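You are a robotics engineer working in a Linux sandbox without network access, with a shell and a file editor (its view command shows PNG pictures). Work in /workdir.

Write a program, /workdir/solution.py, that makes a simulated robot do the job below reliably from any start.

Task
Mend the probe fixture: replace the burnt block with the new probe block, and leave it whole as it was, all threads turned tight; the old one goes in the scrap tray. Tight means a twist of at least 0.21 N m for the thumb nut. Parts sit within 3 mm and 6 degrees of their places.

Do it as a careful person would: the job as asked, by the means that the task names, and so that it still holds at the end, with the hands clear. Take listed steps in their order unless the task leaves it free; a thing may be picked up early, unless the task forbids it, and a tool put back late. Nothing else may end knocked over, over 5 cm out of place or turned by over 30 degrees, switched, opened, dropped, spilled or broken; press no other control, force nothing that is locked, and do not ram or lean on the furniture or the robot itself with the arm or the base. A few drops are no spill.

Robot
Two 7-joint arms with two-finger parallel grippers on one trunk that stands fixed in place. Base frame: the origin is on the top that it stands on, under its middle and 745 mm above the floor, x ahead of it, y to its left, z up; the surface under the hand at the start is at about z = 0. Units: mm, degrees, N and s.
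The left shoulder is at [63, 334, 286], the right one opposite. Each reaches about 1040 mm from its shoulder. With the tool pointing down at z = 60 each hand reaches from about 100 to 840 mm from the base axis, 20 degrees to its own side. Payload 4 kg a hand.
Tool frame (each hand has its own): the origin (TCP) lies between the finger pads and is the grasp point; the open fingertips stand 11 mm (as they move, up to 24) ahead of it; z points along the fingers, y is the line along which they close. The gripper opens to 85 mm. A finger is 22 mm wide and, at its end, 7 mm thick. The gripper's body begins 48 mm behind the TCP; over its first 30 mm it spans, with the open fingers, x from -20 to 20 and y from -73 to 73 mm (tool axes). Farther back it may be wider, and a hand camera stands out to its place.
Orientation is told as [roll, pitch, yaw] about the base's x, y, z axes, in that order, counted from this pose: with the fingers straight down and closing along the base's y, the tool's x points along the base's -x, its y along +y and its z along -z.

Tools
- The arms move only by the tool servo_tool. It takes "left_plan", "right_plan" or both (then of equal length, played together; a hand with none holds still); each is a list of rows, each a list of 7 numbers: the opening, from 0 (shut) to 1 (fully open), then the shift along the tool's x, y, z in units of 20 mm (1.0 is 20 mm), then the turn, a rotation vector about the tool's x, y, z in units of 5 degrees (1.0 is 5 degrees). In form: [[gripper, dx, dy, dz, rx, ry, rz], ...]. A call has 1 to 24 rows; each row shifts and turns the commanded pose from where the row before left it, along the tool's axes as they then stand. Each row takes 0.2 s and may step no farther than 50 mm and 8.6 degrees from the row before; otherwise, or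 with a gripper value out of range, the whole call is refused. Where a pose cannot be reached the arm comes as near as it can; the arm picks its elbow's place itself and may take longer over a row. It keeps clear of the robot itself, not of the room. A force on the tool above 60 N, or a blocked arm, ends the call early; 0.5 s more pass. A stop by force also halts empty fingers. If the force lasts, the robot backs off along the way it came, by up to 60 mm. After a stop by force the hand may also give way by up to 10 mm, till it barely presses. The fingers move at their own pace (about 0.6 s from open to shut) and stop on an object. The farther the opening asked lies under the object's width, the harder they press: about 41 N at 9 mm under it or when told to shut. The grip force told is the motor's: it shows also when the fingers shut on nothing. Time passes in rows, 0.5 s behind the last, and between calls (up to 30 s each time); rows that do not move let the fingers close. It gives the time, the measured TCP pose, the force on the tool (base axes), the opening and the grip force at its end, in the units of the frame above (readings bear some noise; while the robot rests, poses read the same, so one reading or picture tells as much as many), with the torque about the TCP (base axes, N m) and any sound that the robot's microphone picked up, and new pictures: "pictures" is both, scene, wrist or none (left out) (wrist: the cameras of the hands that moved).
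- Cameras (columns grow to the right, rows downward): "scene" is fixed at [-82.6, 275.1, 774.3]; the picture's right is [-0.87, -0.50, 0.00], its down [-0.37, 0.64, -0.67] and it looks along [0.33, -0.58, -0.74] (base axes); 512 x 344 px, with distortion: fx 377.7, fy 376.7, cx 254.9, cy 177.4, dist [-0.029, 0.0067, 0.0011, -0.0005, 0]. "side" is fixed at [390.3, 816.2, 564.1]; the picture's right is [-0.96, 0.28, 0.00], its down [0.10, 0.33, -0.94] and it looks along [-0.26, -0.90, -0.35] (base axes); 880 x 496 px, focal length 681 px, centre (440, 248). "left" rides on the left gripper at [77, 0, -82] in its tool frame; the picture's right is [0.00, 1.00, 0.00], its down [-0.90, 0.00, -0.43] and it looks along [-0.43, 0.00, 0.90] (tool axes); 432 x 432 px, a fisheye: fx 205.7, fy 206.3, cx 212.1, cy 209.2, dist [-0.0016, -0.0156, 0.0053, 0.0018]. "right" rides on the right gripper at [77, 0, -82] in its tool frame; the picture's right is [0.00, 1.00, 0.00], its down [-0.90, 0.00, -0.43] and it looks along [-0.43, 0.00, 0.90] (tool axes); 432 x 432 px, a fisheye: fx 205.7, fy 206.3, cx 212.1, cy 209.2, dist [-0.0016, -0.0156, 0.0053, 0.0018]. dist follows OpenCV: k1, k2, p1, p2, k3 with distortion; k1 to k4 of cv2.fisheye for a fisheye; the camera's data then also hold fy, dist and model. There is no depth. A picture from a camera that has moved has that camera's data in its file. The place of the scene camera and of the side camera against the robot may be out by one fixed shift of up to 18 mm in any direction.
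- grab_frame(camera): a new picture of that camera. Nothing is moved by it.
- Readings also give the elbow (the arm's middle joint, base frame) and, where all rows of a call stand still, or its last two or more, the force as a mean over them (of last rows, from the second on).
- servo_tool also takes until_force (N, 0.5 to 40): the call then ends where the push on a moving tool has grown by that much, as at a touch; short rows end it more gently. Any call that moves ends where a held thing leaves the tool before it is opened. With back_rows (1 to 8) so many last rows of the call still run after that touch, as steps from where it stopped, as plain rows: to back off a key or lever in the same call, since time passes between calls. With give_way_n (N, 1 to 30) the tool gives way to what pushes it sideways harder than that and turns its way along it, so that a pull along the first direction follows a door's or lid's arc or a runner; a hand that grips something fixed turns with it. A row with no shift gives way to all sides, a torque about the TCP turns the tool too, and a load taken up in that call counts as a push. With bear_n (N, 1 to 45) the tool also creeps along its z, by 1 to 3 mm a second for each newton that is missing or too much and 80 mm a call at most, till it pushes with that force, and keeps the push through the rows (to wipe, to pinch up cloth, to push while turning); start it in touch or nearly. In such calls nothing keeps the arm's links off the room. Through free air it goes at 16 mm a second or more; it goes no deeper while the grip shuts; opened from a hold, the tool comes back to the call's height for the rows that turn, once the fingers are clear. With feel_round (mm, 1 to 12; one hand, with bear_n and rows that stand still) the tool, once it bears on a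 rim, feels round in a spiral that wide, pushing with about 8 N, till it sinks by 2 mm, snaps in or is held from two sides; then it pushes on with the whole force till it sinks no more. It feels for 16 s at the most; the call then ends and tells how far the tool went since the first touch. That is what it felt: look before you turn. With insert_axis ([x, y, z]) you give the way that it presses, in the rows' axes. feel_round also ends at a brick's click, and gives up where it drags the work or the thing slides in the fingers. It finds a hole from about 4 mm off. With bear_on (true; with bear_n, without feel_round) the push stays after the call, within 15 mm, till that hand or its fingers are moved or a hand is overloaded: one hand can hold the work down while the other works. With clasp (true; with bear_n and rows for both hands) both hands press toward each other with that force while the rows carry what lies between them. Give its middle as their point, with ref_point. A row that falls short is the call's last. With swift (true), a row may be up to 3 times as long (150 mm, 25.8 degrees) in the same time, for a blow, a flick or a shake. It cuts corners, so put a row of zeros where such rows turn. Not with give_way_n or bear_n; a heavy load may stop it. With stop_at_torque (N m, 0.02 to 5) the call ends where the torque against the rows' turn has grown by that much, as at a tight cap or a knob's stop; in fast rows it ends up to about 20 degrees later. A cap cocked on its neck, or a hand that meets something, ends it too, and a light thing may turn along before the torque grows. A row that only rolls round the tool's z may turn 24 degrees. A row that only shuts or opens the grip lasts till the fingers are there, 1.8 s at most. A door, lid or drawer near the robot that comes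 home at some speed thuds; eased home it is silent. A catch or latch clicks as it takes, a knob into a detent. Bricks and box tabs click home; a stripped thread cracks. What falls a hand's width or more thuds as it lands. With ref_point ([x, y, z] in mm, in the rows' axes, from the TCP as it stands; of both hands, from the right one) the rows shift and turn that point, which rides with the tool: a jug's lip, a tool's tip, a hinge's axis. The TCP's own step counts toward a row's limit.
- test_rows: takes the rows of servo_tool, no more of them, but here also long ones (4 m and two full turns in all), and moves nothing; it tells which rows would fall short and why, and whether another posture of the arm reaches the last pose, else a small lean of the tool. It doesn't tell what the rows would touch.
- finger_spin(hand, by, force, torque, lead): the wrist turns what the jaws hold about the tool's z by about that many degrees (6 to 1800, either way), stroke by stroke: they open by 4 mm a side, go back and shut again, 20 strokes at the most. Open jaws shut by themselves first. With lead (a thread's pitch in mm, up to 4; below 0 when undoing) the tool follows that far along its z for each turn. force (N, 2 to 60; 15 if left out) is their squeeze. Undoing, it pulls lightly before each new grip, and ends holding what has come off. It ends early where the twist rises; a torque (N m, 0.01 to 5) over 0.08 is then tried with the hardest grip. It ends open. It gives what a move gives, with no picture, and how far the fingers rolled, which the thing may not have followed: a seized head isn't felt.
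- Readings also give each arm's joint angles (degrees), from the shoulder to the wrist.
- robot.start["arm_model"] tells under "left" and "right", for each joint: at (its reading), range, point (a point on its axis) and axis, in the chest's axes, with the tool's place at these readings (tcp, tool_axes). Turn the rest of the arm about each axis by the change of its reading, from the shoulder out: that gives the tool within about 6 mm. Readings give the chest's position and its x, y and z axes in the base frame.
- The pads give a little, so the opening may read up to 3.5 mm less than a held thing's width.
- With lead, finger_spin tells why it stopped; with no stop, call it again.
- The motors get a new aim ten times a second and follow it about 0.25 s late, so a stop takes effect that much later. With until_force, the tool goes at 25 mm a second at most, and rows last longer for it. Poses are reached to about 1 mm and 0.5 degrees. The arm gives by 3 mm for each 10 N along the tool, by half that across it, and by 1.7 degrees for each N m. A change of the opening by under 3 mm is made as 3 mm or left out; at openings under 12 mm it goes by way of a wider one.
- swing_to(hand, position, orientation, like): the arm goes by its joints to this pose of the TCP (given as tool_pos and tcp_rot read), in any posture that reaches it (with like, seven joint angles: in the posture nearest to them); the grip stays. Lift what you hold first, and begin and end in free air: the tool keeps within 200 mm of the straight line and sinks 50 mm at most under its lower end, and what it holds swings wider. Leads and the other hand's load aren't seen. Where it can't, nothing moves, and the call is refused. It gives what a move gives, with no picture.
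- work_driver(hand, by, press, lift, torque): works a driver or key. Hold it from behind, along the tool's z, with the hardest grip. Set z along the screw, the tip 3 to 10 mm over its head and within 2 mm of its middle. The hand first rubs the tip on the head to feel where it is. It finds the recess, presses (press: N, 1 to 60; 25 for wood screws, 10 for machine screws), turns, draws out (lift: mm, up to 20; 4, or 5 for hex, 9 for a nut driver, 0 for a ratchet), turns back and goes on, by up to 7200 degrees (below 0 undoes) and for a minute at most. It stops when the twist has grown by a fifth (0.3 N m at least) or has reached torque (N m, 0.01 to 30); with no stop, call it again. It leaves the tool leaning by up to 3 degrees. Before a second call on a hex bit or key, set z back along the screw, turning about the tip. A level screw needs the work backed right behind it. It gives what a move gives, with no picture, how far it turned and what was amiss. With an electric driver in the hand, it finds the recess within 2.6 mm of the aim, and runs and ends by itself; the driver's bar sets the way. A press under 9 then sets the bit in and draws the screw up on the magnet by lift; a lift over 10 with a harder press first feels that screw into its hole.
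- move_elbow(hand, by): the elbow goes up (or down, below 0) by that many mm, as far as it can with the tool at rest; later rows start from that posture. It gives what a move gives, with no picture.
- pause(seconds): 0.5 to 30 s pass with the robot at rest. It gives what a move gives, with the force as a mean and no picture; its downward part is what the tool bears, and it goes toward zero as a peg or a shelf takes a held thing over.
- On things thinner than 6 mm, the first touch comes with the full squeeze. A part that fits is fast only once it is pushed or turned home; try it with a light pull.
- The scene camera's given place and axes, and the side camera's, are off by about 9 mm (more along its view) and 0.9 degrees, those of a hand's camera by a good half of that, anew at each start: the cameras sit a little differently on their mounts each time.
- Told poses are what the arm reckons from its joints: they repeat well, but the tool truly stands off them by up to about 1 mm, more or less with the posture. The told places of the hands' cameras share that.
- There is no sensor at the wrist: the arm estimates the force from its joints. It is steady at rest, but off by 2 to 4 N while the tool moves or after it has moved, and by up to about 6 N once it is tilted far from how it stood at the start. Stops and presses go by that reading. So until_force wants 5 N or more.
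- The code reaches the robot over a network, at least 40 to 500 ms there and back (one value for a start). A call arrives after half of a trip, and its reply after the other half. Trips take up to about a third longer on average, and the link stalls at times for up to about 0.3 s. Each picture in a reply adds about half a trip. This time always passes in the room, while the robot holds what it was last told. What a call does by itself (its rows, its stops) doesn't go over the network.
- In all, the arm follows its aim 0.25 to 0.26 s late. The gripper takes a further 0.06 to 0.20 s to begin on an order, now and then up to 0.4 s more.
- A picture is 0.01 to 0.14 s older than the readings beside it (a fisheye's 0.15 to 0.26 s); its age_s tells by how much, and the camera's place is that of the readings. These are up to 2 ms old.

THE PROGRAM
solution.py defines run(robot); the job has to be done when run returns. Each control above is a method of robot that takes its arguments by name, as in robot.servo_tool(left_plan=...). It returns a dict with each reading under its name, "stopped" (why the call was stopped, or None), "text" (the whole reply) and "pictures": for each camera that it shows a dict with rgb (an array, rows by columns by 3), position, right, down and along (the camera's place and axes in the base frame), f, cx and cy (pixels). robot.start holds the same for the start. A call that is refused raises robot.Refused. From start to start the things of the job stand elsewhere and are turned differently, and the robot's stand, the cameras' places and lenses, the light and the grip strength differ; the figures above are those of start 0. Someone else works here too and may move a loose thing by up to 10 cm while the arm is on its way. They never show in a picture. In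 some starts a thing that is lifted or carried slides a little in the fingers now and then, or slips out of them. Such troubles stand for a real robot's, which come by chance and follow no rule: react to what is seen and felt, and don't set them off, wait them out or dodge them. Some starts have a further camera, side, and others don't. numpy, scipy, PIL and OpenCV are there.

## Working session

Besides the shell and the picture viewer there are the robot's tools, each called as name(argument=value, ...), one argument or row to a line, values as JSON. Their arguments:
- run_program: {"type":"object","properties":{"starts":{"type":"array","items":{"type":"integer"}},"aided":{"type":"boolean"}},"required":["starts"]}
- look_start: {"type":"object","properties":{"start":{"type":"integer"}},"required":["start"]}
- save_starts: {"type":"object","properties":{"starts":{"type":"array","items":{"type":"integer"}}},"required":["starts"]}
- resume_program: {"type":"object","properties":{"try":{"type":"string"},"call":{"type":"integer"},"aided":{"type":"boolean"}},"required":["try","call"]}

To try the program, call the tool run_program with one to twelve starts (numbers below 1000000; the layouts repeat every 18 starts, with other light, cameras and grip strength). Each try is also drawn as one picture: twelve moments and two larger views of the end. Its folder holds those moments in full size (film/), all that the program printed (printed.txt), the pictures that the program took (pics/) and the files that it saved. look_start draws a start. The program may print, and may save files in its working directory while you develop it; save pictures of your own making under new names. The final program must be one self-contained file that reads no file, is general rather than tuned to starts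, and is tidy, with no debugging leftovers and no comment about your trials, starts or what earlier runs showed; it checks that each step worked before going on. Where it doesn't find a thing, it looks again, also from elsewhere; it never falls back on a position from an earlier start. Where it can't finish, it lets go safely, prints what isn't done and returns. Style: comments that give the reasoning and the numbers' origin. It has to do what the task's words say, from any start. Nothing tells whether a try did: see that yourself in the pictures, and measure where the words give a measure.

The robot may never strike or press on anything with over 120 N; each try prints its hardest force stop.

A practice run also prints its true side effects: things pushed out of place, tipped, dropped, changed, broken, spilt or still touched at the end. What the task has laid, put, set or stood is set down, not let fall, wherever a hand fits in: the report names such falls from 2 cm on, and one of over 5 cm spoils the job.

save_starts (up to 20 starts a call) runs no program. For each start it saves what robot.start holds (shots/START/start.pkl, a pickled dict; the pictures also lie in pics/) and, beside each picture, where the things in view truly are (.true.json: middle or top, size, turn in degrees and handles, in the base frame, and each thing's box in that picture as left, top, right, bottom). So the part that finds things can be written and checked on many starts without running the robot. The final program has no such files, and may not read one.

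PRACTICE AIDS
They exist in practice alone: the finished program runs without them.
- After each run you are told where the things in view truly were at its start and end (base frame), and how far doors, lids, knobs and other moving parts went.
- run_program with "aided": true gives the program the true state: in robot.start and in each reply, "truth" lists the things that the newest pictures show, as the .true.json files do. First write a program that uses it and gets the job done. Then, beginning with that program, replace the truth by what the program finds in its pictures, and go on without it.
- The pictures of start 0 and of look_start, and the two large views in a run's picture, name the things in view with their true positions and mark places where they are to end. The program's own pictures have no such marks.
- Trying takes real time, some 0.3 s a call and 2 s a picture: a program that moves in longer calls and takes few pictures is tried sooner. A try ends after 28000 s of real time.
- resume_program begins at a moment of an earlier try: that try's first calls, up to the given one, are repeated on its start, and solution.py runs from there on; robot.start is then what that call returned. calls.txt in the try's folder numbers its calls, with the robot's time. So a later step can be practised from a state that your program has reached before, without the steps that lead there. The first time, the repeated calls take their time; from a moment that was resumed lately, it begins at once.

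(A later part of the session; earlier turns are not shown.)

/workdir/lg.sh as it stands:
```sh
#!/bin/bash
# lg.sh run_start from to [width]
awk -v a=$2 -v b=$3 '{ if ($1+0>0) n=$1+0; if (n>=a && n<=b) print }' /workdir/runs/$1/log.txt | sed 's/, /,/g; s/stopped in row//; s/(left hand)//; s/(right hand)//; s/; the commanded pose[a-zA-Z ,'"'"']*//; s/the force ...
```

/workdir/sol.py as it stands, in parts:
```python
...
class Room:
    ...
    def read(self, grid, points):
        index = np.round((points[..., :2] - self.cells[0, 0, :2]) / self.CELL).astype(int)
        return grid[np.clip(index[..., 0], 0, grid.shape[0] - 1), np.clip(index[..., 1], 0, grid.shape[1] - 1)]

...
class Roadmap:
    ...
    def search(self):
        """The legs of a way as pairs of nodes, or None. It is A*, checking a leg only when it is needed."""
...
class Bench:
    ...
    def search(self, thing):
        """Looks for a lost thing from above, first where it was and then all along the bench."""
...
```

```bash
cd /workdir; ./lg.sh 032_start50 200 222 230; echo; ./lg.sh 032_start52 155 190 200; grep -h "#. short\|#. felt" runs/032*/log.txt | awk '{print $2,$3}' | sort | uniq -c | sort -k2,2 -k3,3n | awk '{printf "%s:%s(%s) ",$2,$3,$1}'; echo; grep -h "#. tight\|#. turned" runs/032*/log.txt | awk '{printf "%s %s %s; ",$2,$3,substr($4,1,5)}'
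```

```text
200 479.4 put_home/screw_on/tighten r 1  [176.9,73.0,77.2] [0.2,0.3,-17.5] F [1.6,2.3,0.2] Tz 0.64 w 29.2  
201 480.3 put_home/screw_on/tighten r 1  [176.2,73.1,77.4] [0.4,0.3,-20.6] F [0.4,2.3,1.6] Tz 0.52 w 29.7  
#. tight 0.52 0.5
#. turned 2520.0 True
202 481.7 put_home/screw_on/grip r 2  [177.0,72.3,76.8] [0.4,0.3,-21.6] F [0.1,-1.6,-0.3] Tz 0.03 w 40.7  
203 482.8 put_home/rise/follow r 2  [176.6,72.7,102.4] [0.1,0.3,-21.5] F [-0.7,-0.6,1.6] Tz -0.07 w 40.7  
204 482.8 put_home/look/look r 0  None None F None Tz 0 w None   probe[177,135,39]-90/0 guide[178,135,45]-90/0 thumb[289,119,8]-165/0 thumb[177,73,58]-149/0 burnt[149,-129,19]-87/0 scrap[149,-130,20]-87/0
#. check thumb nut [-0.5 -0.7 -2.9] [3.1 0.5] 0.71
## The thumb nut is on the fixture.
207 488.0 pick/approach/follow r 17  [288.7,120.5,55.1] [0.0,0.1,-119.9] F [0.2,-2.1,0.1] Tz 0.09 w 52.9  
208 488.0 pick/look/look r 0  None None F None Tz 0 w None   probe[177,135,39]-90/0 guide[178,135,45]-90/0 thumb[284,205,8]-166/0 thumb[177,73,58]-149/0 burnt[149,-129,19]-87/0 scrap[149,-130,20]-87/0
#. remeasure thumb nut 0.0 [0. 0.]
#. flipped 0.0
## The thumb nut is not where it was last seen.
211 490.4 pick/approach/follow r 3  [284.0,189.5,55.3] [0.1,0.1,-119.9] F [1.0,-1.8,1.9] Tz 0.12 w 52.9  
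212 490.4 pick/look/look r 0  None None F None Tz 0 w None   probe[177,135,39]-90/0 guide[178,135,45]-90/0 thumb[284,205,8]-166/0 thumb[177,73,58]-149/0 burnt[149,-129,19]-87/0 scrap[149,-130,20]-87/0
#. remeasure thumb nut 0.0 [3.4 0. ]
#. flipped 0.0
## The thumb nut is not where it was last seen.
215 492.4 pick/approach/follow r 2  [282.9,204.5,55.3] [0.0,0.1,-119.9] F [0.8,-0.9,0.7] Tz 0.07 w 52.9  
216 492.4 pick/look/look r 0  None None F None Tz 0 w None   probe[177,135,39]-90/0 guide[178,135,45]-90/0 thumb[284,205,8]-166/0 thumb[177,73,58]-149/0 burnt[149,-129,19]-87/0 scrap[149,-130,20]-87/0
#. remeasure thumb nut 1.0 [0.2 0. ]
#. flipped 0.64
217 493.8 pick/follow r 2  [283.6,205.5,55.7] [0.0,0.1,-119.9] F [0.7,-0.2,2.0] Tz 0.06 w 52.9  
218 495.8 pick/feel_to r 7 {'until_force': 9.0} [284.0,205.5,28.4] [0.0,0.1,-119.9] F [0.1,-0.2,1.7] Tz 0.24 w 52.9  
219 495.8 pick/look/look r 0  None None F None Tz 0 w None   probe[177,135,39]-90/0 guide[178,135,45]-90/0 thumb[284,205,8]-166/0 thumb[177,73,58]-149/0 burnt[149,-129,19]-87/0 scrap[149,-130,20]-87/0
#. between 1.0 [0.2 0.2]
220 497.9 pick/grip r 2  [283.8,205.5,28.1] [0.0,0.1,-119.9] F [0.0,-0.3,1.3] Tz 0.22 w 28.8  
221 499.0 pick/lift/follow r 2  [283.8,205.5,39.9] [0.0,0.1,-119.9] F [-1.8,-1.6,-0.2] Tz -0.1 w 28.8  

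155 377.7 pick/approach/calibrate/watch/look/look r 0  None None F None Tz 0 w None   probe[122,-80,15]56/0 guide[400,23,5]-75/0 thumb[320,7,8]-129/0 thumb[239,-24,8]-173/0 burnt[240,73,15]-149/0 scra
157 381.7 pick/approach/calibrate/watch/follow r 15  [246.7,-265.6,190.2] [0.0,-0.2,-119.7] F [0.5,-0.2,0.1] Tz -0.12 w 85.2  
158 381.7 pick/approach/calibrate/watch/look/look r 0  None None F None Tz 0 w None   probe[122,-80,15]56/0 guide[400,23,5]-75/0 thumb[320,7,8]-129/0 thumb[239,-24,8]-173/0 burnt[240,73,15]-149/0 scra
#. calibrated right 4 0.99 [ 1.1 -2.8  8.6 -0.5 -0.3  0.5] [ 177.1 -265.1    0. ]
161 386.9 pick/approach/follow r 12  [241.6,74.2,61.3] [0.0,-10.3,-149.6] F [-0.1,-1.8,1.2] Tz -0.01 w 62.1  
162 386.9 pick/look/look r 0  None None F None Tz 0 w None   probe[122,-80,15]56/0 guide[400,23,5]-75/0 thumb[320,7,8]-129/0 thumb[239,-24,8]-173/0 burnt[184,84,15]-158/0
#. remeasure burnt block 0.0 [1.4 0.5]
#. depth 0.4
## The burnt block is not where it was last seen.
165 390.4 pick/approach/follow r 3  [187.1,85.8,61.8] [0.0,-9.8,-158.0] F [1.1,0.3,2.0] Tz -0.02 w 62.1  
166 390.4 pick/look/look r 0  None None F None Tz 0 w None   probe[122,-80,15]56/0 guide[400,23,5]-75/0 thumb[320,7,8]-129/0 thumb[239,-24,8]-173/0 burnt[184,84,15]-158/0
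#. depth 1.0
#. remeasure burnt block 1.0 [0.8 0. ]
167 391.6 pick/follow r 2  [188.7,85.0,61.4] [0.0,-9.8,-158.0] F [0.1,-0.4,0.8] Tz -0.05 w 62.1  
168 394.0 pick/feel_to r 9 {'until_force': 9.0} [188.4,85.0,26.6] [0.1,-9.9,-158.5] F [0.0,-0.1,1.4] Tz 0.01 w 62.1  
169 394.0 pick/look/look r 0  None None F None Tz 0 w None   probe[122,-80,15]56/0 guide[400,23,5]-75/0 thumb[320,7,8]-129/0 thumb[239,-24,8]-173/0 burnt[184,84,15]-158/0
#. depth 0.0
#. between 0.97 [0.8 0. ]
170 395.6 pick/grip r 2  [188.6,85.0,27.0] [0.1,-9.8,-158.5] F [-0.4,-1.8,2.7] Tz -0.08 w 39.9  
171 396.7 pick/lift/follow r 2  [188.0,85.5,38.5] [0.1,-9.9,-158.5] F [-0.2,-1.0,-1.2] Tz -0.16 w 39.9  
173 403.5 put_home/follow r 24  [207.1,-317.9,172.6] [-0.1,-10.0,167.8] F [0.1,0.1,-2.4] Tz -0.1 w 39.9  
174 407.7 put_home/follow r 18  [96.9,-565.3,78.7] [0.1,-10.1,86.2] F [1.3,1.3,-0.9] Tz -0.15 w 39.9  
175 407.7 put_home/measure_grip/look r 0  None None F None Tz 0 w None   probe[122,-80,15]56/0 guide[400,23,5]-75/0 thumb[320,7,8]-129/0 thumb[239,-24,8]-173/0 burnt[97,-560,67]86/0 scrap[83,-564,20]-
#. grip burnt block [-0.7  0.2 -0.1] [-0.3  0.3  0.2] 0.65 18
#. remeasure scrap tray 0.92 [14.2  9. ]
## The scrap tray is not where it was last seen.
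177 409.6 put_home/follow r 3  [83.3,-569.7,79.3] [-0.1,-9.7,94.9] F [1.3,1.1,-0.8] Tz -0.08 w 39.9  
178 409.6 put_home/measure_grip/look r 0  None None F None Tz 0 w None   probe[122,-80,15]56/0 guide[400,23,5]-75/0 thumb[320,7,8]-129/0 thumb[239,-24,8]-173/0 burnt[83,-565,67]95/0 scrap[83,-564,20]-
#. grip burnt block [ 0.1 -0.1 -0.1] [ 0.3 -0.1 -0. ] 0.64 18
#. remeasure scrap tray 0.92 [0.5 0.2]
179 411.0 put_home/lower_onto/follow r 2  [83.3,-569.8,79.3] [-0.1,-9.7,94.9] F [1.3,1.0,-0.7] Tz -0.08 w 39.9  
180 414.7 put_home/lower_onto/feel_to r 14 {'until_force': 9.0} [84.2,-569.5,31.1] [-0.1,-9.8,94.9] F [-0.1,1.3,2.6] Tz 0.1 w 39.9 STOP  14 : force
#. short -0.1
181 415.9 put_home/let_go/grip r 2  [84.1,-569.6,31.1] [-0.1,-9.8,94.9] F [-0.2,1.1,1.7] Tz 0.09 w 62.4  
182 417.0 put_home/rise/follow r 2  [83.9,-568.8,55.7] [-0.1,-9.7,94.9] F [-0.6,0.1,-1.2] Tz -0.08 w 62.4  
183 417.0 put_home/look/look r 0  None None F None Tz 0 w None   probe[122,-80,15]56/0 guide[400,23,5]-75/0 thumb[320,7,8]-129/0 thumb[239,-24,8]-173/0 burnt[84,-565,19]95/0 scrap[83,-564,20]-85/0
#. check burnt block [-0.8  0.6 -0.8] [1.3 0.8] 0.88
## The burnt block is in the tray.
185 421.0 pick/approach/use/retire/follow r 14  [288.4,-298.8,369.4] [0.0,-0.1,-179.7] F [0.0,-0.5,0.3] Tz -0.1 w 62.4  
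186 422.0 pick/approach/use/retire/follow r 2  [290.5,-299.9,370.5] [-0.1,-0.1,-179.8] F [-0.9,-0.2,-0.4] Tz -0.11 w 62.4  
187 429.9 pick/approach/use/park r 0  [158.4,-525.9,484.2] [0.3,0.0,139.4] F [1.0,0.2,0.2] Tz 0.08 w 62.4  
190 435.8 pick/approach/follow l 23  [122.5,-77.4,60.8] [0.1,9.9,56.3] F [1.1,-0.4,2.0] Tz 0.08 w 62.4  
felt:-3.1(1) felt:-1.1(1) felt:-0.7(1) felt:-0.5(1) felt:-0.3(1) felt:0.5(1) felt:2.8(1) felt:5.2(1) felt:13.3(1) short:-0.9(2) short:-0.8(4) short:-0.7(3) short:-0.6(4) short:-0.5(1) short:-0.4(3) short:-0.3(4) short:-0.2(5) short:-0.1(11) short:-0.0(1) short:0.0(1) short:0.1(3) short:0.2(1) short:0.3(1) short:0.4(1) short:0.5(3) short:0.6(1) short:0.7(3) short:0.9(1) short:1.7(1) short:2.8(1) short:5.2(1) short:9.3(1) short:9.5(1) short:9.9(1) short:24.4(1) 
tight 0.49 0.600; turned 2232.4933333476333 True; turned 263.16533947666596 False; tight 0.33 0.600; turned 2192.031028018828 True; tight 0.59 0.0; turned 2201.396664662869 True; tight 0.48 0.0; turned 2206.4787484424005 True; tight 0.21 1.0; turned 2208.1131348360054 True; tight 0.1 1.0; turned 2242.6717702115075 True; tight 0.29 0.899; turned 2205.8095786559816 True; tight 0.44 0.300; turned 2196.415523517493 True; turned 589.8082832787412 False; tight 0.41 0.0; turned 2211.5186609579014 True; turned 98.58132234763747 False; turned 1189.0624701622612 False; tight 0.61 0.0; turned 2298.043617976885 True; tight 0.52 0.5; turned 2520.0 True; tight 0.53 0.399; turned 2209.9729242923277 True; turned 1088.3813992314924 False; tight 0.52 0.699; turned 2231.2652419512297 True; turned 1543.3257874290657 False; tight 0.77 0.399; turned 2213.7522729891234 True; turned 1782.902618048373 False; tight 0.69 0.300; turned 2457.902618048373 True; tight 0.25 0.300; turned 2343.9358658310907 True; tight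 0.44 0.299; turned 2294.6045431777466 True; tight 0.52 0.300; turned 2520.0 True; tight 0.65 0.0; turned 2244.6392964199954 True; tight 0.56 0.5; turned 2203.9861187030274 True; tight 0.38 0.400; turned 2354.304578803872 True; tight 0.58 0.300; turned 2520.0 True; tight 0.53 0.300; turned 2222.0796794192815 True; tight 0.4 0.300; turned 2193.2723917554163 True; 
```

```bash
cd /workdir; for d in runs/032_*; do python - $d <<'E'
import sys,re
L=open(sys.argv[1]+'/log.txt').read().split('\n')
seq=[]
for l in L:
    if 'tighten' in l and 'Tz' in l:
        m=re.search(r'Tz (\S+) w (\S+)',l); seq.append(f'{m[1]}/{m[2]}')
    elif l.startswith('#. turned'):
        if 'True' in l: print(sys.argv[1][-2:],l.split()[2][:4],' '.join(seq[-9:]))
        seq=[]
E
done
```

```text
36 2232 0.17/29.3 0.47/28.7 0.49/29.3
36 2192 0.21/29.6 0.02/29.6 0.12/29.3 0.22/29.3 0.2/28.7 0.37/28.7 0.41/28.7 0.46/29.3 0.33/29.3
40 2201 -0.01/29.2 0.54/29.2 0.59/29.2
40 2206 0.26/29.6 0.42/29.6 0.48/29.6
44 2208 0.15/28.7 0.2/28.7 0.1/28.7 0.16/29.0 0.24/29.0 0.39/29.0 0.41/29.0 0.35/29.7 0.21/29.7
44 2242 -0.04/29.0 0.22/29.0 0.27/29.7 0.29/29.7 0.12/30.0 0.1/30.0
45 2205 0.15/29.1 -0.04/28.8 0.19/28.8 0.26/28.8 0.26/29.1 0.4/29.1 0.3/29.1 0.49/29.1 0.29/29.7
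45 2196 -0.1/28.8 0.23/28.8 0.33/29.1 0.38/29.1 0.51/29.1 0.44/29.1
47 2211 -0.05/29.6 0.13/29.2 0.19/29.2 0.11/29.2 0.32/28.9 0.34/28.9 0.52/28.9 0.41/28.9
47 2298 0.05/29.6 0.49/29.6 0.61/29.6
50 2520 0.32/29.2 0.64/29.2 0.52/29.7
50 2209 0.28/29.9 0.26/29.9 0.2/29.9 0.12/29.7 0.01/29.7 -0.03/29.2 0.29/28.8 0.45/29.2 0.53/29.2
51 2231 0.32/30.0 0.37/30.0 0.33/30.0 0.14/29.5 0.17/29.5 0.21/29.2 0.38/28.8 0.58/29.2 0.52/29.5
51 2213 0.36/30.0 0.34/30.0 0.29/30.0 0.13/30.0 0.25/29.5 0.09/29.5 0.3/29.2 0.51/28.8 0.77/29.2
52 2457 0.32/30.0 0.33/29.7 0.33/29.7 0.38/29.1 0.43/28.8 0.69/29.1
52 2343 0.02/29.7 0.38/29.7 0.47/30.0 0.25/30.0
53 2294 0.23/29.6 0.47/29.9 0.44/29.9
53 2520 -0.01/29.9 0.24/29.6 -0.02/29.2 0.19/29.2 0.43/28.9 0.52/29.2
58 2244 0.41/29.5 0.62/29.5 0.65/29.5
58 2203 0.23/28.8 0.68/29.3 0.56/29.3
68 2354 0.16/29.2 0.56/29.2 0.38/29.6
68 2520 0.11/28.9 0.5/29.2 0.58/29.2
69 2222 0.14/29.2 0.26/28.9 0.48/29.2 0.53/29.2
69 2193 0.03/29.2 0.22/29.2 0.11/29.2 0.1/29.2 0.32/29.2 0.22/28.9 0.3/28.9 0.52/29.2 0.4/29.2
```

```bash
cd /workdir; ls runs/032_start44; for d in runs/032_* runs/031_*; do python - $d <<'E'
import sys,re
L=open(sys.argv[1]+'/log.txt').read().split('\n')
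ts=[re.findall(r'thumb\[([-\d.]+),([-\d.]+),([-\d.]+)\](-?\d+)',l) for l in L]
ts=[t for t in ts if len(t)==2]
print(sys.argv[1][-2:],ts[0],ts[-1])
E
done; cat runs/032_start44/calls.txt | tail -3
```

```text
calls.txt
film
film.png
log.txt
mount.pkl
pics
printed.txt
replies.pkl
sol_used.py
solution.py
36 [('177', '-203', '58', '-90'), ('177', '-327', '58', '-90')] [('177', '-203', '58', '-140'), ('177', '-327', '58', '-169')]
40 [('177', '197', '58', '-90'), ('177', '73', '58', '-90')] [('177', '197', '58', '168'), ('177', '73', '58', '-164')]
44 [('177', '-3', '58', '-90'), ('177', '-127', '58', '-90')] [('177', '-3', '58', '162'), ('177', '-127', '58', '-162')]
45 [('127', '47', '58', '-90'), ('127', '-77', '58', '-90')] [('127', '47', '58', '-139'), ('127', '-77', '58', '-167')]
47 [('177', '197', '58', '-90'), ('177', '73', '58', '-90')] [('177', '197', '58', '-131'), ('177', '73', '58', '173')]
50 [('177', '197', '58', '-90'), ('177', '73', '58', '-90')] [('177', '197', '58', '167'), ('177', '73', '58', '-149')]
51 [('177', '197', '58', '-90'), ('177', '73', '58', '-90')] [('177', '197', '58', '159'), ('177', '73', '58', '165')]
52 [('177', '-203', '58', '-90'), ('177', '-327', '58', '-90')] [('177', '-203', '58', '179'), ('177', '-327', '58', '-136')]
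53 [('177', '-203', '58', '-90'), ('177', '-327', '58', '-90')] [('177', '-203', '58', '-135'), ('177', '-327', '58', '-131')]
58 [('177', '197', '58', '-90'), ('177', '73', '58', '-90')] [('177', '197', '58', '166'), ('177', '73', '58', '-174')]
68 [('177', '197', '58', '-90'), ('177', '73', '58', '-90')] [('177', '197', '58', '-180'), ('177', '73', '58', '-134')]
69 [('177', '197', '58', '-90'), ('177', '73', '58', '-90')] [('177', '197', '58', '-172'), ('177', '73', '58', '172')]
19 [('177', '-203', '58', '-90'), ('177', '-327', '58', '-90')] [('177', '-203', '58', '-159'), ('177', '-327', '58', '-172')]
20 [('177', '-103', '58', '-90'), ('177', '-227', '58', '-90')] [('177', '-103', '58', '-177'), ('177', '-227', '58', '-139')]
21 [('177', '-203', '58', '-90'), ('177', '-327', '58', '-90')] [('177', '-203', '58', '-174'), ('177', '-327', '58', '51')]
23 [('177', '-203', '58', '-90'), ('177', '-327', '58', '-90')] [('177', '-203', '58', '-166'), ('177', '-327', '58', '-179')]
24 [('177', '-203', '58', '-90'), ('177', '-327', '58', '-90')] [('177', '-203', '58', '-153'), ('177', '-327', '58', '-160')]
25 [('177', '-203', '58', '-90'), ('177', '-327', '58', '-90')] [('177', '-203', '58', '-144'), ('177', '-327', '58', '-170')]
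26 [('177', '-3', '58', '-90'), ('177', '-127', '58', '-90')] [('177', '-3', '58', '180'), ('177', '-127', '58', '-134')]
27 [('127', '47', '58', '-90'), ('127', '-77', '58', '-90')] [('127', '47', '58', '-163'), ('127', '-77', '58', '-165')]
28 [('177', '-203', '58', '-90'), ('177', '-327', '58', '-90')] [('177', '-203', '58', '-163'), ('177', '-327', '58', '-172')]
29 [('177', '197', '58', '-90'), ('177', '73', '58', '-90')] [('177', '197', '58', '174'), ('177', '73', '58', '144')]
30 [('177', '-203', '58', '-90'), ('177', '-327', '58', '-90')] [('177', '-203', '58', '-173'), ('177', '-327', '58', '168')]
31 [('177', '-203', '58', '-90'), ('177', '-327', '58', '-90')] [('177', '-203', '58', '-149'), ('177', '-327', '58', '-170')]
279 603.0 s servo_tool
280 603.1 s test_rows
281 605.7 s servo_tool
```

```bash
cd /workdir; grep -n "##\|#. tight\|#. turned" runs/031_start21/log.txt | cut -c1-150 | tail -30; tail -60 runs/031_start21/log.txt | sed 's/, /,/g' | cut -c1-230
```

```text
71:## The thumb nut is on the mat.
106:## The thumb nut is on the mat.
127:## The guide plate is on the mat.
181:## The burnt block is in the tray.
209:## The probe block is on the fixture.
236:## The guide plate is on the fixture.
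248:## Trouble with the thumb nut: stopped in row 8 (left hand): the held thing left the tool; the commanded pose is now the measured one.
339:#. tight 0.24 0.8000000000000007
340:#. turned 2281.488869669768 True
345:## The thumb nut is on the fixture.
393:#. turned 1004.7016428962517 False
409:#. tight 0.47 0.0
410:#. turned 2183.00206406247 True
415:## The thumb nut is on the fixture.
419:## The fixture is mended.
#. depth 1.0
#. fixture 0.75 [0.9 0.2]
337 800.2 put_home/lower_onto/follow l 2  [177.2,-205.2,106.5] [0.0,-2.7,89.9] F [-0.4,-0.9,-0.6] Tz -0.18 w 30.0  
338 802.9 put_home/lower_onto/feel_to l 7 {'until_force': 9.0} [177.2,-205.1,85.6] [0.1,-2.7,89.9] F [-0.4,-0.8,2.0] Tz 0.12 w 30.0 STOP stopped in row 7 (left hand): the force on the tool changed by as much as was asked; the comm
#. short -1.9
339 804.6 put_home/let_go/grip l 2  [177.5,-206.0,85.2] [0.1,-2.7,89.9] F [-0.4,-1.6,1.4] Tz -0.05 w 52.0  
340 805.9 put_home/screw_on/follow l 2  [176.9,-203.4,85.5] [-0.2,-0.1,89.9] F [-0.1,-2.5,0.7] Tz -0.03 w 52.0  
343 809.1 put_home/screw_on l 5  [176.4,-203.1,85.7] [-0.2,-0.1,-167.8] F [0.7,-1.9,1.0] Tz -0.12 w 52.0  
344 811.1 put_home/screw_on/grip l 2  [176.4,-203.0,85.9] [-0.3,-0.1,-168.0] F [0.0,1.0,1.8] Tz 0.09 w 28.8  
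345 817.3 put_home/screw_on/stroke l 18 {'stop_at_torque': 0.35} [177.3,-203.8,83.7] [-0.1,0.1,-168.0] F [0.1,-1.5,1.5] Tz 0.03 w 41.6  
346 823.8 put_home/screw_on/stroke l 18 {'stop_at_torque': 0.35} [176.3,-204.1,82.4] [0.1,-0.1,-167.9] F [0.1,0.0,0.6] Tz 0.05 w 41.6  
347 830.2 put_home/screw_on/stroke l 18 {'stop_at_torque': 0.35} [176.5,-204.3,81.7] [0.0,0.0,-168.0] F [0.5,-0.6,0.4] Tz 0.01 w 41.2  
348 837.1 put_home/screw_on/stroke l 18 {'stop_at_torque': 0.35} [176.3,-204.4,81.2] [0.0,0.1,-167.6] F [1.3,-0.6,0.3] Tz 0.11 w 41.2  
349 843.6 put_home/screw_on/stroke l 18 {'stop_at_torque': 0.35} [176.6,-204.3,80.5] [0.2,-0.1,-167.7] F [0.9,-1.9,0.7] Tz -0.24 w 41.2  
350 847.7 put_home/screw_on/stroke l 18 {'stop_at_torque': 0.35} [177.0,-202.7,79.6] [-0.2,-0.3,87.2] F [0.3,0.3,0.0] Tz 0.15 w 29.2 STOP stopped in row 6 (left hand): the torque grew by the amount asked; the commanded pose is now
351 849.2 put_home/screw_on/grip l 2  [177.0,-202.8,79.7] [-0.2,-0.2,87.4] F [0.7,-1.0,0.2] Tz 0.0 w 41.6  
352 851.1 put_home/screw_on l 4  [176.5,-202.9,79.5] [-0.1,0.2,177.6] F [0.2,-0.1,0.0] Tz -0.01 w 41.6  
353 852.8 put_home/screw_on/tighten/grip l 2  [176.5,-203.0,80.1] [-0.2,0.2,177.3] F [0.1,-1.5,0.1] Tz -0.11 w 29.2  
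354 854.0 put_home/screw_on/tighten l 1  [176.5,-202.9,80.0] [-0.2,0.1,174.4] F [-1.3,-1.6,0.8] Tz 0.03 w 29.2  
355 855.2 put_home/screw_on/tighten l 1  [176.5,-202.9,80.0] [-0.2,0.1,171.3] F [-2.8,-2.5,0.7] Tz 0.06 w 29.2  
356 856.2 put_home/screw_on/tighten l 1  [176.5,-202.9,80.0] [-0.2,0.1,168.4] F [-2.4,-1.6,0.4] Tz -0.03 w 29.2  
357 857.3 put_home/screw_on/tighten l 1  [176.5,-202.8,80.0] [-0.2,0.1,165.3] F [-2.9,-2.1,0.1] Tz -0.1 w 29.2  
358 858.5 put_home/screw_on/tighten l 1  [176.5,-202.8,80.0] [-0.2,0.0,162.5] F [-2.8,-2.2,0.1] Tz -0.18 w 29.2  
359 859.6 put_home/screw_on/tighten l 1  [176.5,-202.8,80.0] [-0.2,0.1,159.5] F [-1.0,-1.5,1.1] Tz -0.03 w 29.2  
360 860.7 put_home/screw_on/tighten l 1  [176.5,-202.8,80.0] [-0.2,0.1,156.3] F [-1.1,-2.0,0.9] Tz 0.07 w 29.2  
361 861.8 put_home/screw_on/tighten l 1  [176.5,-202.7,80.0] [-0.2,0.1,153.6] F [-0.1,-1.5,1.2] Tz -0.07 w 29.2  
362 862.9 put_home/screw_on/tighten l 1  [176.5,-202.7,80.0] [-0.2,0.0,150.4] F [0.0,-0.6,0.9] Tz -0.19 w 29.2  
363 864.0 put_home/screw_on/tighten l 1  [176.6,-202.7,79.9] [-0.2,0.0,147.5] F [0.5,-0.2,0.3] Tz -0.1 w 29.2  
364 865.1 put_home/screw_on/tighten l 1  [176.6,-202.6,79.9] [-0.2,0.0,144.4] F [0.5,0.0,0.3] Tz -0.01 w 29.2  
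365 866.2 put_home/screw_on/tighten l 1  [176.6,-202.6,79.9] [-0.2,0.0,141.5] F [0.7,-0.6,0.2] Tz 0.09 w 29.2  
366 867.4 put_home/screw_on/tighten l 1  [176.6,-202.6,79.9] [-0.2,0.0,138.4] F [0.2,-0.9,-0.3] Tz -0.04 w 29.2  
367 868.4 put_home/screw_on/tighten l 1  [176.6,-202.6,79.9] [-0.2,0.0,135.6] F [0.6,-1.2,0.1] Tz -0.08 w 29.2  
368 869.5 put_home/screw_on/tighten l 1  [176.7,-202.5,79.9] [-0.2,0.0,132.4] F [0.6,-1.2,-0.1] Tz 0.01 w 29.2  
#. turned 1004.7016428962517 False
369 871.0 put_home/screw_on/grip l 2  [176.7,-202.6,79.9] [-0.2,0.0,132.4] F [0.7,-1.0,-0.3] Tz -0.01 w 41.2  
370 873.8 put_home/screw_on/follow l 9  [176.3,-203.0,79.5] [0.1,0.0,-167.7] F [0.9,-1.9,0.8] Tz 0.16 w 41.2  
371 880.3 put_home/screw_on/stroke l 18 {'stop_at_torque': 0.35} [177.1,-202.9,78.7] [-0.1,0.0,-167.8] F [0.5,-0.3,0.3] Tz -0.16 w 41.6  
372 888.2 put_home/screw_on/stroke l 18 {'stop_at_torque': 0.35} [177.3,-202.6,77.8] [0.1,-0.2,-167.5] F [-0.3,-0.7,-0.2] Tz 0.09 w 41.2  
373 895.0 put_home/screw_on/stroke l 18 {'stop_at_torque': 0.35} [177.1,-202.7,77.5] [-0.1,-0.2,-167.8] F [0.3,-1.1,0.5] Tz 0.06 w 41.2  
374 901.5 put_home/screw_on/stroke l 18 {'stop_at_torque': 0.35} [177.0,-202.9,77.4] [0.1,-0.2,-167.8] F [0.9,-1.6,1.2] Tz 0.02 w 40.8  
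375 908.2 put_home/screw_on/stroke l 18 {'stop_at_torque': 0.35} [177.4,-202.5,77.6] [0.1,-0.1,-167.7] F [0.5,-2.0,0.3] Tz 0.08 w 40.8  
376 914.8 put_home/screw_on/stroke l 18 {'stop_at_torque': 0.35} [176.7,-203.3,77.9] [0.1,-0.1,-167.7] F [-0.4,-1.0,-0.7] Tz -0.09 w 40.8  
377 917.0 put_home/screw_on/stroke l 18 {'stop_at_torque': 0.35} [176.6,-202.9,77.2] [-0.1,0.1,138.6] F [-0.2,-1.6,1.2] Tz -0.24 w 29.6 STOP stopped in row 5 (left hand): the torque grew by the amount asked; the commanded pose is 
378 918.5 put_home/screw_on/grip l 2  [176.6,-202.9,77.2] [-0.2,0.1,139.2] F [0.2,-1.7,1.0] Tz -0.09 w 40.8  
379 920.0 put_home/screw_on l 2  [175.8,-202.5,77.3] [-0.3,0.3,169.3] F [0.5,-0.6,0.4] Tz -0.03 w 40.8  
380 921.6 put_home/screw_on/tighten/grip l 2  [176.8,-203.1,77.6] [-0.3,0.3,169.2] F [0.3,-0.9,0.6] Tz 0.02 w 29.6  
381 922.8 put_home/screw_on/tighten l 1  [176.8,-203.0,77.6] [-0.2,0.3,166.8] F [0.5,-2.1,0.7] Tz 0.23 w 29.6  
382 923.9 put_home/screw_on/tighten l 1  [176.8,-203.0,77.6] [-0.2,0.3,163.8] F [-0.2,-1.9,1.2] Tz 0.46 w 29.6  
383 925.0 put_home/screw_on/tighten l 1  [177.0,-203.1,77.5] [-0.2,0.4,160.8] F [0.8,-1.0,1.2] Tz 0.47 w 29.6  
#. tight 0.47 0.0
#. turned 2183.00206406247 True
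384 926.5 put_home/screw_on/grip l 2  [177.0,-203.1,77.6] [-0.2,0.4,160.1] F [0.8,-0.9,0.6] Tz 0.06 w 40.8  
385 928.0 put_home/rise/follow l 2  [176.3,-202.8,102.5] [-0.2,0.4,160.1] F [0.6,-1.2,0.9] Tz -0.09 w 40.8  
386 928.0 put_home/look/look l 0  None None F None Tz 0 w None   probe[177,-265,39]90/0 guide[177,-266,45]-90/0 thumb[177,-203,58]-174/0 thumb[177,-327,58]51/0 burnt[121,-547,19]111/0 scrap[117,-539,20]-69/0
#. check thumb nut [ 1.5  1.9 -4.9] [5.5 0.3] 1.0
## The thumb nut is on the fixture.
387 930.0 finish/rise/follow l 2  [176.3,-202.9,127.4] [-0.2,0.4,160.1] F [-0.5,-1.8,0.4] Tz -0.01 w 40.8  
389 934.3 finish/retire/follow l 14  [287.7,300.4,370.8] [0.1,0.0,-180.0] F [0.4,-0.8,0.3] Tz -0.02 w 40.8  
390 935.7 finish/retire/follow l 2  [289.8,299.7,370.2] [0.0,0.0,-180.0] F [-0.2,-0.9,0.3] Tz 0.0 w 40.8  
## The fixture is mended.
```

```bash
cd /workdir; sed -n 246,346p runs/031_start21/log.txt | sed 's/, /,/g; s/put_home\/screw_on/S/' | cut -c1-210
```

```text
230 560.6 pick/lift/follow l 2  [224.9,-73.2,39.5] [0.1,-0.3,120.1] F [0.6,-1.3,-1.0] Tz 0.07 w 28.8  
232 563.8 put_home/follow l 15  [225.7,-197.7,88.9] [-0.3,0.0,118.4] F [0.4,-1.1,-0.1] Tz -0.02 w 18.0 STOP stopped in row 8 (left hand): the held thing left the tool; the commanded pose is now the measured one
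## Trouble with the thumb nut: stopped in row 8 (left hand): the held thing left the tool; the commanded pose is now the measured one.
233 565.2 back_off/grip l 2  [225.6,-197.6,89.0] [-0.2,0.0,118.4] F [0.3,-1.1,0.1] Tz -0.03 w 18.0  
234 566.5 back_off/rise/follow l 2  [225.6,-198.1,125.4] [-0.2,0.1,118.4] F [-0.3,-0.6,0.4] Tz -0.07 w 18.0  
236 568.6 search/watch/follow l 3  [225.9,-197.0,215.4] [-0.3,-0.1,119.8] F [0.4,-1.4,-0.1] Tz 0.03 w 18.0  
237 568.6 search/watch/look/look l 0  None None F None Tz 0 w None   probe[177,-265,39]90/0 guide[177,-266,45]-90/0 thumb[240,8,8]-122/0 thumb[281,-203,8]-17/0 burnt[121,-547,19]111/0 scrap[117,-539,20]-69/0
239 571.8 search/watch/follow l 5  [211.2,-202.4,155.2] [0.0,-0.1,90.1] F [0.4,-0.6,1.2] Tz 0.0 w 18.0  
240 571.8 search/watch/look/look l 0  None None F None Tz 0 w None   probe[177,-265,39]90/0 guide[177,-266,45]-90/0 thumb[240,8,8]-122/0 thumb[281,-203,8]-17/0 burnt[121,-547,19]111/0 scrap[117,-539,20]-69/0
242 577.3 search/watch/follow l 17  [211.6,-133.0,155.3] [-0.1,-0.1,-149.9] F [-0.9,-2.3,0.5] Tz -0.08 w 18.0  
243 577.3 search/watch/look/look l 0  None None F None Tz 0 w None   probe[177,-265,39]90/0 guide[177,-266,45]-90/0 thumb[240,8,8]-122/0 thumb[281,-203,8]-17/0 burnt[121,-547,19]111/0 scrap[117,-539,20]-69/0
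245 584.1 search/watch/follow l 24  [273.4,-132.4,154.7] [0.0,0.0,23.0] F [-0.9,-1.3,-0.7] Tz -0.05 w 18.0  
246 585.8 search/watch/follow l 4  [281.6,-132.3,154.8] [-0.1,0.0,-0.2] F [-0.4,-1.2,-0.5] Tz 0.06 w 18.0  
247 585.8 search/watch/look/look l 0  None None F None Tz 0 w None   probe[177,-265,39]90/0 guide[177,-266,45]-90/0 thumb[240,8,8]-122/0 thumb[281,-203,8]-17/0 burnt[121,-547,19]111/0
#. locate [ 284.8 -203.7    8.3] 42 1.0 0.96 0.0
#. fitted [(1.0,-2,8),(1.0,-2,1),(0.74,3,1),(0.67,3,1)]
250 590.7 pick/approach/follow l 4  [273.4,-201.7,75.2] [0.1,-20.0,-2.1] F [0.5,-1.8,0.9] Tz 0.0 w 37.2  
251 590.7 pick/look/look l 0  None None F None Tz 0 w None   probe[177,-265,39]90/0 guide[177,-266,45]-90/0 thumb[240,8,8]-122/0 thumb[281,-203,8]-17/0 burnt[121,-547,19]111/0 scrap[117,-539,20]-69/0
#. remeasure thumb nut 0.93 [1.  0.2]
#. flipped 0.29
252 592.7 pick/follow l 2  [273.5,-201.6,75.2] [0.1,-20.0,-2.2] F [0.6,-1.8,0.8] Tz 0.0 w 37.2  
253 596.0 pick/feel_to l 12 {'until_force': 9.0} [273.5,-202.3,27.8] [0.2,-20.0,-2.2] F [1.3,-2.1,0.6] Tz -0.08 w 37.2  
254 596.0 pick/look/look l 0  None None F None Tz 0 w None   probe[177,-265,39]90/0 guide[177,-266,45]-90/0 thumb[240,8,8]-122/0 thumb[281,-203,8]-17/0 burnt[121,-547,19]111/0 scrap[117,-539,20]-69/0
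#. between 1.0 [0.7 0. ]
255 598.2 pick/grip l 2  [273.6,-202.4,28.2] [0.1,-20.0,-2.2] F [1.2,-2.1,0.8] Tz -0.11 w 28.8  
256 599.8 pick/lift/follow l 3  [273.6,-201.9,83.3] [0.1,-20.0,-2.2] F [1.2,-1.0,-0.6] Tz -0.02 w 28.8  
258 603.5 set_aside/follow l 10  [155.0,-106.8,40.5] [-0.1,-19.9,30.3] F [0.8,-1.8,-0.5] Tz -0.01 w 28.8  
259 603.5 set_aside/measure_grip/look l 0  None None F None Tz 0 w None   probe[177,-265,39]90/0 guide[177,-266,45]-90/0 thumb[240,8,8]-122/0 thumb[162,-103,20]16/0 burnt[121,-547,19]111/0 scrap[117,-539,20]-69
#. grip thumb nut [-0.6 -0.3 -0.7] [-0. -4.  0.] 1.0 1
260 606.3 set_aside/lower_onto/follow l 2  [152.7,-108.7,40.2] [0.0,-23.9,29.7] F [0.2,-1.9,-0.5] Tz 0.14 w 28.8  
261 608.4 set_aside/lower_onto/feel_to l 5 {'until_force': 9.0} [152.4,-109.3,27.9] [0.0,-23.7,29.9] F [-0.1,-0.8,0.6] Tz 0.26 w 28.8 STOP stopped in row 5 (left hand): the force on the tool changed by as much 
262 609.9 set_aside/let_go/grip l 2  [152.6,-109.2,27.8] [0.0,-23.8,29.9] F [0.5,-0.6,0.2] Tz 0.28 w 52.4  
263 611.2 set_aside/rise/follow l 2  [151.9,-108.5,52.8] [-0.1,-23.8,29.9] F [-0.5,-2.0,0.0] Tz 0.03 w 52.4  
264 611.2 set_aside/look/look l 0  None None F None Tz 0 w None   probe[177,-265,39]90/0 guide[177,-266,45]-90/0 thumb[240,8,8]-122/0 thumb[161,-104,8]15/0 burnt[121,-547,19]111/0 scrap[117,-539,20]-69/0
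#. remeasure thumb nut 1.0 [1.5 0.1]
#. flipped 0.0
267 616.2 pick/approach/follow l 10  [159.8,-104.9,56.8] [0.1,-0.2,90.1] F [0.0,-1.5,0.3] Tz 0.13 w 52.4  
268 616.2 pick/look/look l 0  None None F None Tz 0 w None   probe[177,-265,39]90/0 guide[177,-266,45]-90/0 thumb[240,8,8]-122/0 thumb[161,-104,8]15/0 burnt[121,-547,19]111/0 scrap[117,-539,20]-69/0
#. remeasure thumb nut 1.0 [1.8 1. ]
#. flipped 0.43
269 618.3 pick/follow l 2  [160.9,-104.6,56.5] [0.1,-0.3,90.0] F [0.1,-1.4,0.7] Tz 0.02 w 52.4  
270 620.8 pick/feel_to l 8 {'until_force': 9.0} [160.4,-103.9,28.5] [-0.1,0.1,90.0] F [0.2,-1.1,0.7] Tz 0.21 w 52.4  
271 620.8 pick/look/look l 0  None None F None Tz 0 w None   probe[177,-265,39]90/0 guide[177,-266,45]-90/0 thumb[240,8,8]-122/0 thumb[161,-104,8]15/0 burnt[121,-547,19]111/0 scrap[117,-539,20]-69/0
#. between 1.0 [0.1 0.2]
272 623.2 pick/grip l 2  [160.4,-104.3,27.8] [-0.1,0.2,90.0] F [0.2,-1.3,0.6] Tz 0.12 w 28.8  
273 624.6 pick/lift/follow l 2  [160.8,-104.3,39.9] [-0.1,0.2,90.0] F [0.5,-0.7,-0.4] Tz -0.1 w 28.8  
275 630.0 put_home/follow l 18  [177.1,-326.9,105.0] [0.1,0.1,150.2] F [0.0,-1.1,-0.3] Tz -0.15 w 28.8  
276 630.0 put_home/measure_grip/look l 0  None None F None Tz 0 w None   probe[177,-265,39]90/0 guide[177,-266,45]-90/0 thumb[240,8,8]-122/0 thumb[176,-327,85]76/0 burnt[121,-547,19]111/0 scrap[117,-539,20]-69/
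#. grip thumb nut [-0.1  0.1 -0.1] [ 0.  -0.7  0. ] 1.0 1
#. fixture 0.85 [1.1 0.3]
277 631.9 put_home/lower_onto/follow l 2  [176.5,-325.4,105.5] [0.0,-0.6,150.2] F [-0.1,-1.8,-0.6] Tz -0.02 w 28.8  
278 634.2 put_home/lower_onto/feel_to l 7 {'until_force': 9.0} [177.4,-327.1,85.1] [0.1,-0.4,150.2] F [0.0,-1.1,6.2] Tz 0.04 w 28.8  
#. short -0.5
279 636.3 put_home/let_go/grip l 2  [177.4,-327.1,85.1] [0.1,-0.4,150.2] F [-0.2,-1.3,0.7] Tz 0.02 w 52.4  
280 637.7 S/follow l 2  [177.1,-326.1,86.3] [-0.3,0.0,150.2] F [-0.5,-1.1,0.1] Tz 0.13 w 52.4  
281 S/stroke_range/obstacle TEST left hand would fall short: row 2 (row 2: the arm would meet the robot's body; short by 0.0 mm and 5.0 degrees; no clear posture reaches the last pose from here; it does with th
284 641.1 S l 3  [176.7,-326.3,86.5] [0.1,0.0,-139.7] F [0.2,-0.9,-1.0] Tz -0.11 w 52.4  
285 643.3 S/grip l 2  [177.5,-326.4,86.0] [0.1,-0.1,-139.9] F [1.7,-4.3,-0.9] Tz -0.12 w 29.6  
286 648.9 S/stroke l 10 {'stop_at_torque': 0.35} [176.1,-326.1,84.7] [0.2,0.1,-139.7] F [-0.6,-1.8,1.1] Tz -0.04 w 41.2  
287 653.2 S/stroke l 10 {'stop_at_torque': 0.35} [176.8,-325.7,83.9] [0.1,0.1,-139.6] F [-1.5,-1.2,0.1] Tz -0.11 w 41.2  
288 658.0 S/stroke l 10 {'stop_at_torque': 0.35} [176.9,-325.8,84.1] [0.1,0.2,-139.9] F [-0.1,-1.1,-0.5] Tz 0.0 w 40.8  
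289 662.9 S/stroke l 10 {'stop_at_torque': 0.35} [177.1,-325.7,81.3] [0.1,0.0,-139.9] F [0.1,-1.6,0.1] Tz 0.14 w 41.6  
290 667.6 S/stroke l 10 {'stop_at_torque': 0.35} [176.6,-325.5,80.8] [0.1,0.2,-139.6] F [0.1,-1.7,0.1] Tz -0.09 w 41.2  
291 672.1 S/stroke l 10 {'stop_at_torque': 0.35} [176.1,-325.7,80.3] [0.1,0.2,-139.8] F [-0.8,-0.9,1.1] Tz 0.07 w 41.2  
292 676.2 S/stroke l 10 {'stop_at_torque': 0.35} [176.7,-325.7,80.3] [0.1,-0.1,-139.6] F [-0.1,-2.5,0.5] Tz -0.17 w 41.2  
293 680.6 S/stroke l 10 {'stop_at_torque': 0.35} [177.2,-325.7,80.1] [0.1,0.2,-139.8] F [1.3,-0.9,0.4] Tz -0.1 w 41.6  
294 684.7 S/stroke l 10 {'stop_at_torque': 0.35} [177.1,-326.1,79.4] [0.2,0.1,-139.8] F [1.2,-1.1,0.5] Tz 0.07 w 40.8  
295 689.0 S/stroke l 10 {'stop_at_torque': 0.35} [177.6,-325.8,78.9] [0.2,0.2,-139.6] F [-1.2,-0.5,0.0] Tz -0.03 w 40.8  
296 693.2 S/stroke l 10 {'stop_at_torque': 0.35} [177.2,-325.5,78.4] [0.1,0.2,-139.7] F [0.7,-0.7,0.0] Tz -0.1 w 40.8  
297 698.6 S/stroke l 10 {'stop_at_torque': 0.35} [177.3,-326.0,78.7] [0.3,0.1,-139.5] F [0.1,-1.1,-0.1] Tz -0.17 w 40.8  
298 706.1 S/stroke l 10 {'stop_at_torque': 0.35} [177.3,-325.2,78.5] [0.1,0.1,-139.9] F [-0.1,-1.7,0.0] Tz -0.12 w 40.8  
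299 710.9 S/stroke l 10 {'stop_at_torque': 0.35} [177.7,-325.8,78.3] [0.2,0.1,-139.4] F [1.5,-0.9,0.8] Tz 0.0 w 40.8  
300 715.4 S/stroke l 10 {'stop_at_torque': 0.35} [177.0,-326.0,78.8] [0.2,-0.1,-139.3] F [0.4,-1.6,1.1] Tz 0.05 w 40.8  
301 719.9 S/stroke l 10 {'stop_at_torque': 0.35} [177.4,-325.8,79.0] [0.1,-0.1,-139.5] F [-0.2,-0.9,0.5] Tz -0.15 w 40.8  
302 723.9 S/stroke l 10 {'stop_at_torque': 0.35} [176.5,-326.1,78.4] [0.2,-0.1,-139.8] F [0.7,0.0,0.4] Tz -0.04 w 40.8  
303 728.8 S/stroke l 10 {'stop_at_torque': 0.35} [176.8,-326.1,78.3] [0.1,0.0,-139.7] F [-0.2,-1.2,0.3] Tz -0.16 w 41.6  
304 734.5 S/stroke l 10 {'stop_at_torque': 0.35} [177.3,-325.6,78.0] [0.1,0.0,-139.7] F [0.4,-0.8,0.4] Tz -0.02 w 41.2  
305 738.7 S/stroke l 10 {'stop_at_torque': 0.35} [176.9,-325.8,78.6] [0.1,0.0,-139.7] F [-0.4,-0.8,1.1] Tz 0.02 w 41.6  
306 743.0 S/stroke l 10 {'stop_at_torque': 0.35} [177.0,-326.0,78.2] [0.2,0.1,-139.6] F [0.3,-0.2,1.0] Tz -0.02 w 41.2  
307 747.1 S/stroke l 10 {'stop_at_torque': 0.35} [176.7,-326.1,78.9] [0.1,0.1,-139.7] F [0.1,-0.8,1.7] Tz -0.1 w 41.2  
308 753.2 S/stroke l 10 {'stop_at_torque': 0.35} [177.5,-325.5,77.9] [0.1,0.1,-139.5] F [0.6,-0.6,0.2] Tz -0.09 w 41.2  
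309 757.9 S/stroke l 10 {'stop_at_torque': 0.35} [177.1,-326.0,78.0] [0.1,-0.1,-139.4] F [1.1,-2.0,0.4] Tz -0.01 w 40.8  
310 762.2 S/stroke l 10 {'stop_at_torque': 0.35} [176.8,-325.9,78.5] [0.2,-0.1,-139.6] F [1.3,-1.5,-1.4] Tz -0.01 w 41.6  
311 764.4 S/stroke l 10 {'stop_at_torque': 0.35} [177.7,-326.9,78.2] [0.0,0.4,-171.4] F [-0.4,-1.5,2.0] Tz 0.18 w 29.2 STOP stopped in row 3 (left hand): the torque grew by the amount asked; the commanded pose 
312 766.1 S/grip l 2  [178.8,-326.5,78.1] [0.0,0.4,-171.4] F [0.1,-1.4,0.9] Tz -0.01 w 40.8  
313 767.5 S l 2  [178.8,-326.5,78.5] [0.3,0.3,-141.3] F [0.3,-1.6,0.4] Tz -0.13 w 40.8  
314 769.1 S/tighten/grip l 2  [177.7,-326.3,78.3] [0.1,0.3,-141.4] F [-0.7,0.2,1.1] Tz -0.04 w 29.2  
315 770.2 S/tighten l 1  [177.8,-326.3,78.3] [0.0,0.2,-143.5] F [-1.7,-1.9,0.9] Tz 0.15 w 29.2  
316 771.3 S/tighten l 1  [177.8,-326.4,78.3] [0.0,0.2,-146.3] F [-1.8,-3.3,0.8] Tz 0.3 w 29.2  
317 772.4 S/tighten l 1  [178.3,-326.1,78.4] [0.0,0.3,-149.6] F [-0.2,-1.7,0.8] Tz 0.35 w 29.6  
318 773.5 S/tighten l 1  [178.6,-326.1,78.3] [-0.1,0.5,-152.7] F [0.1,1.1,1.6] Tz 0.29 w 29.6  
319 774.6 S/tighten l 1  [178.4,-326.2,78.2] [0.1,0.4,-155.9] F [0.7,-0.3,0.8] Tz 0.43 w 30.0  
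320 775.7 S/tighten l 1  [178.4,-326.3,78.1] [0.0,0.4,-158.7] F [1.2,-1.9,0.8] Tz 0.24 w 30.0  
#. tight 0.24 0.8000000000000007
#. turned 2281.488869669768 True
321 777.2 S/grip l 2  [178.3,-326.4,78.0] [0.0,0.4,-159.4] F [0.5,-1.3,0.9] Tz -0.05 w 40.8  
322 778.5 put_home/rise/follow l 2  [178.4,-326.6,103.7] [0.0,0.4,-159.4] F [1.0,-0.7,0.6] Tz -0.08 w 40.8  
323 778.5 put_home/look/look l 0  None None F None Tz 0 w None   probe[177,-265,39]90/0 guide[177,-266,45]-90/0 thumb[240,8,8]-122/0 thumb[177,-327,58]51/0 burnt[121,-547,19]111/0 scrap[117,-539,20]-69/0
#. check thumb nut [-0.7  0.8 -4.2] [4.3 0.7] 1.0
## The thumb nut is on the fixture.
326 783.0 pick/approach/follow l 6  [212.1,-143.2,88.9] [0.3,0.3,156.8] F [0.7,-1.4,1.3] Tz -0.04 w 52.0  
```

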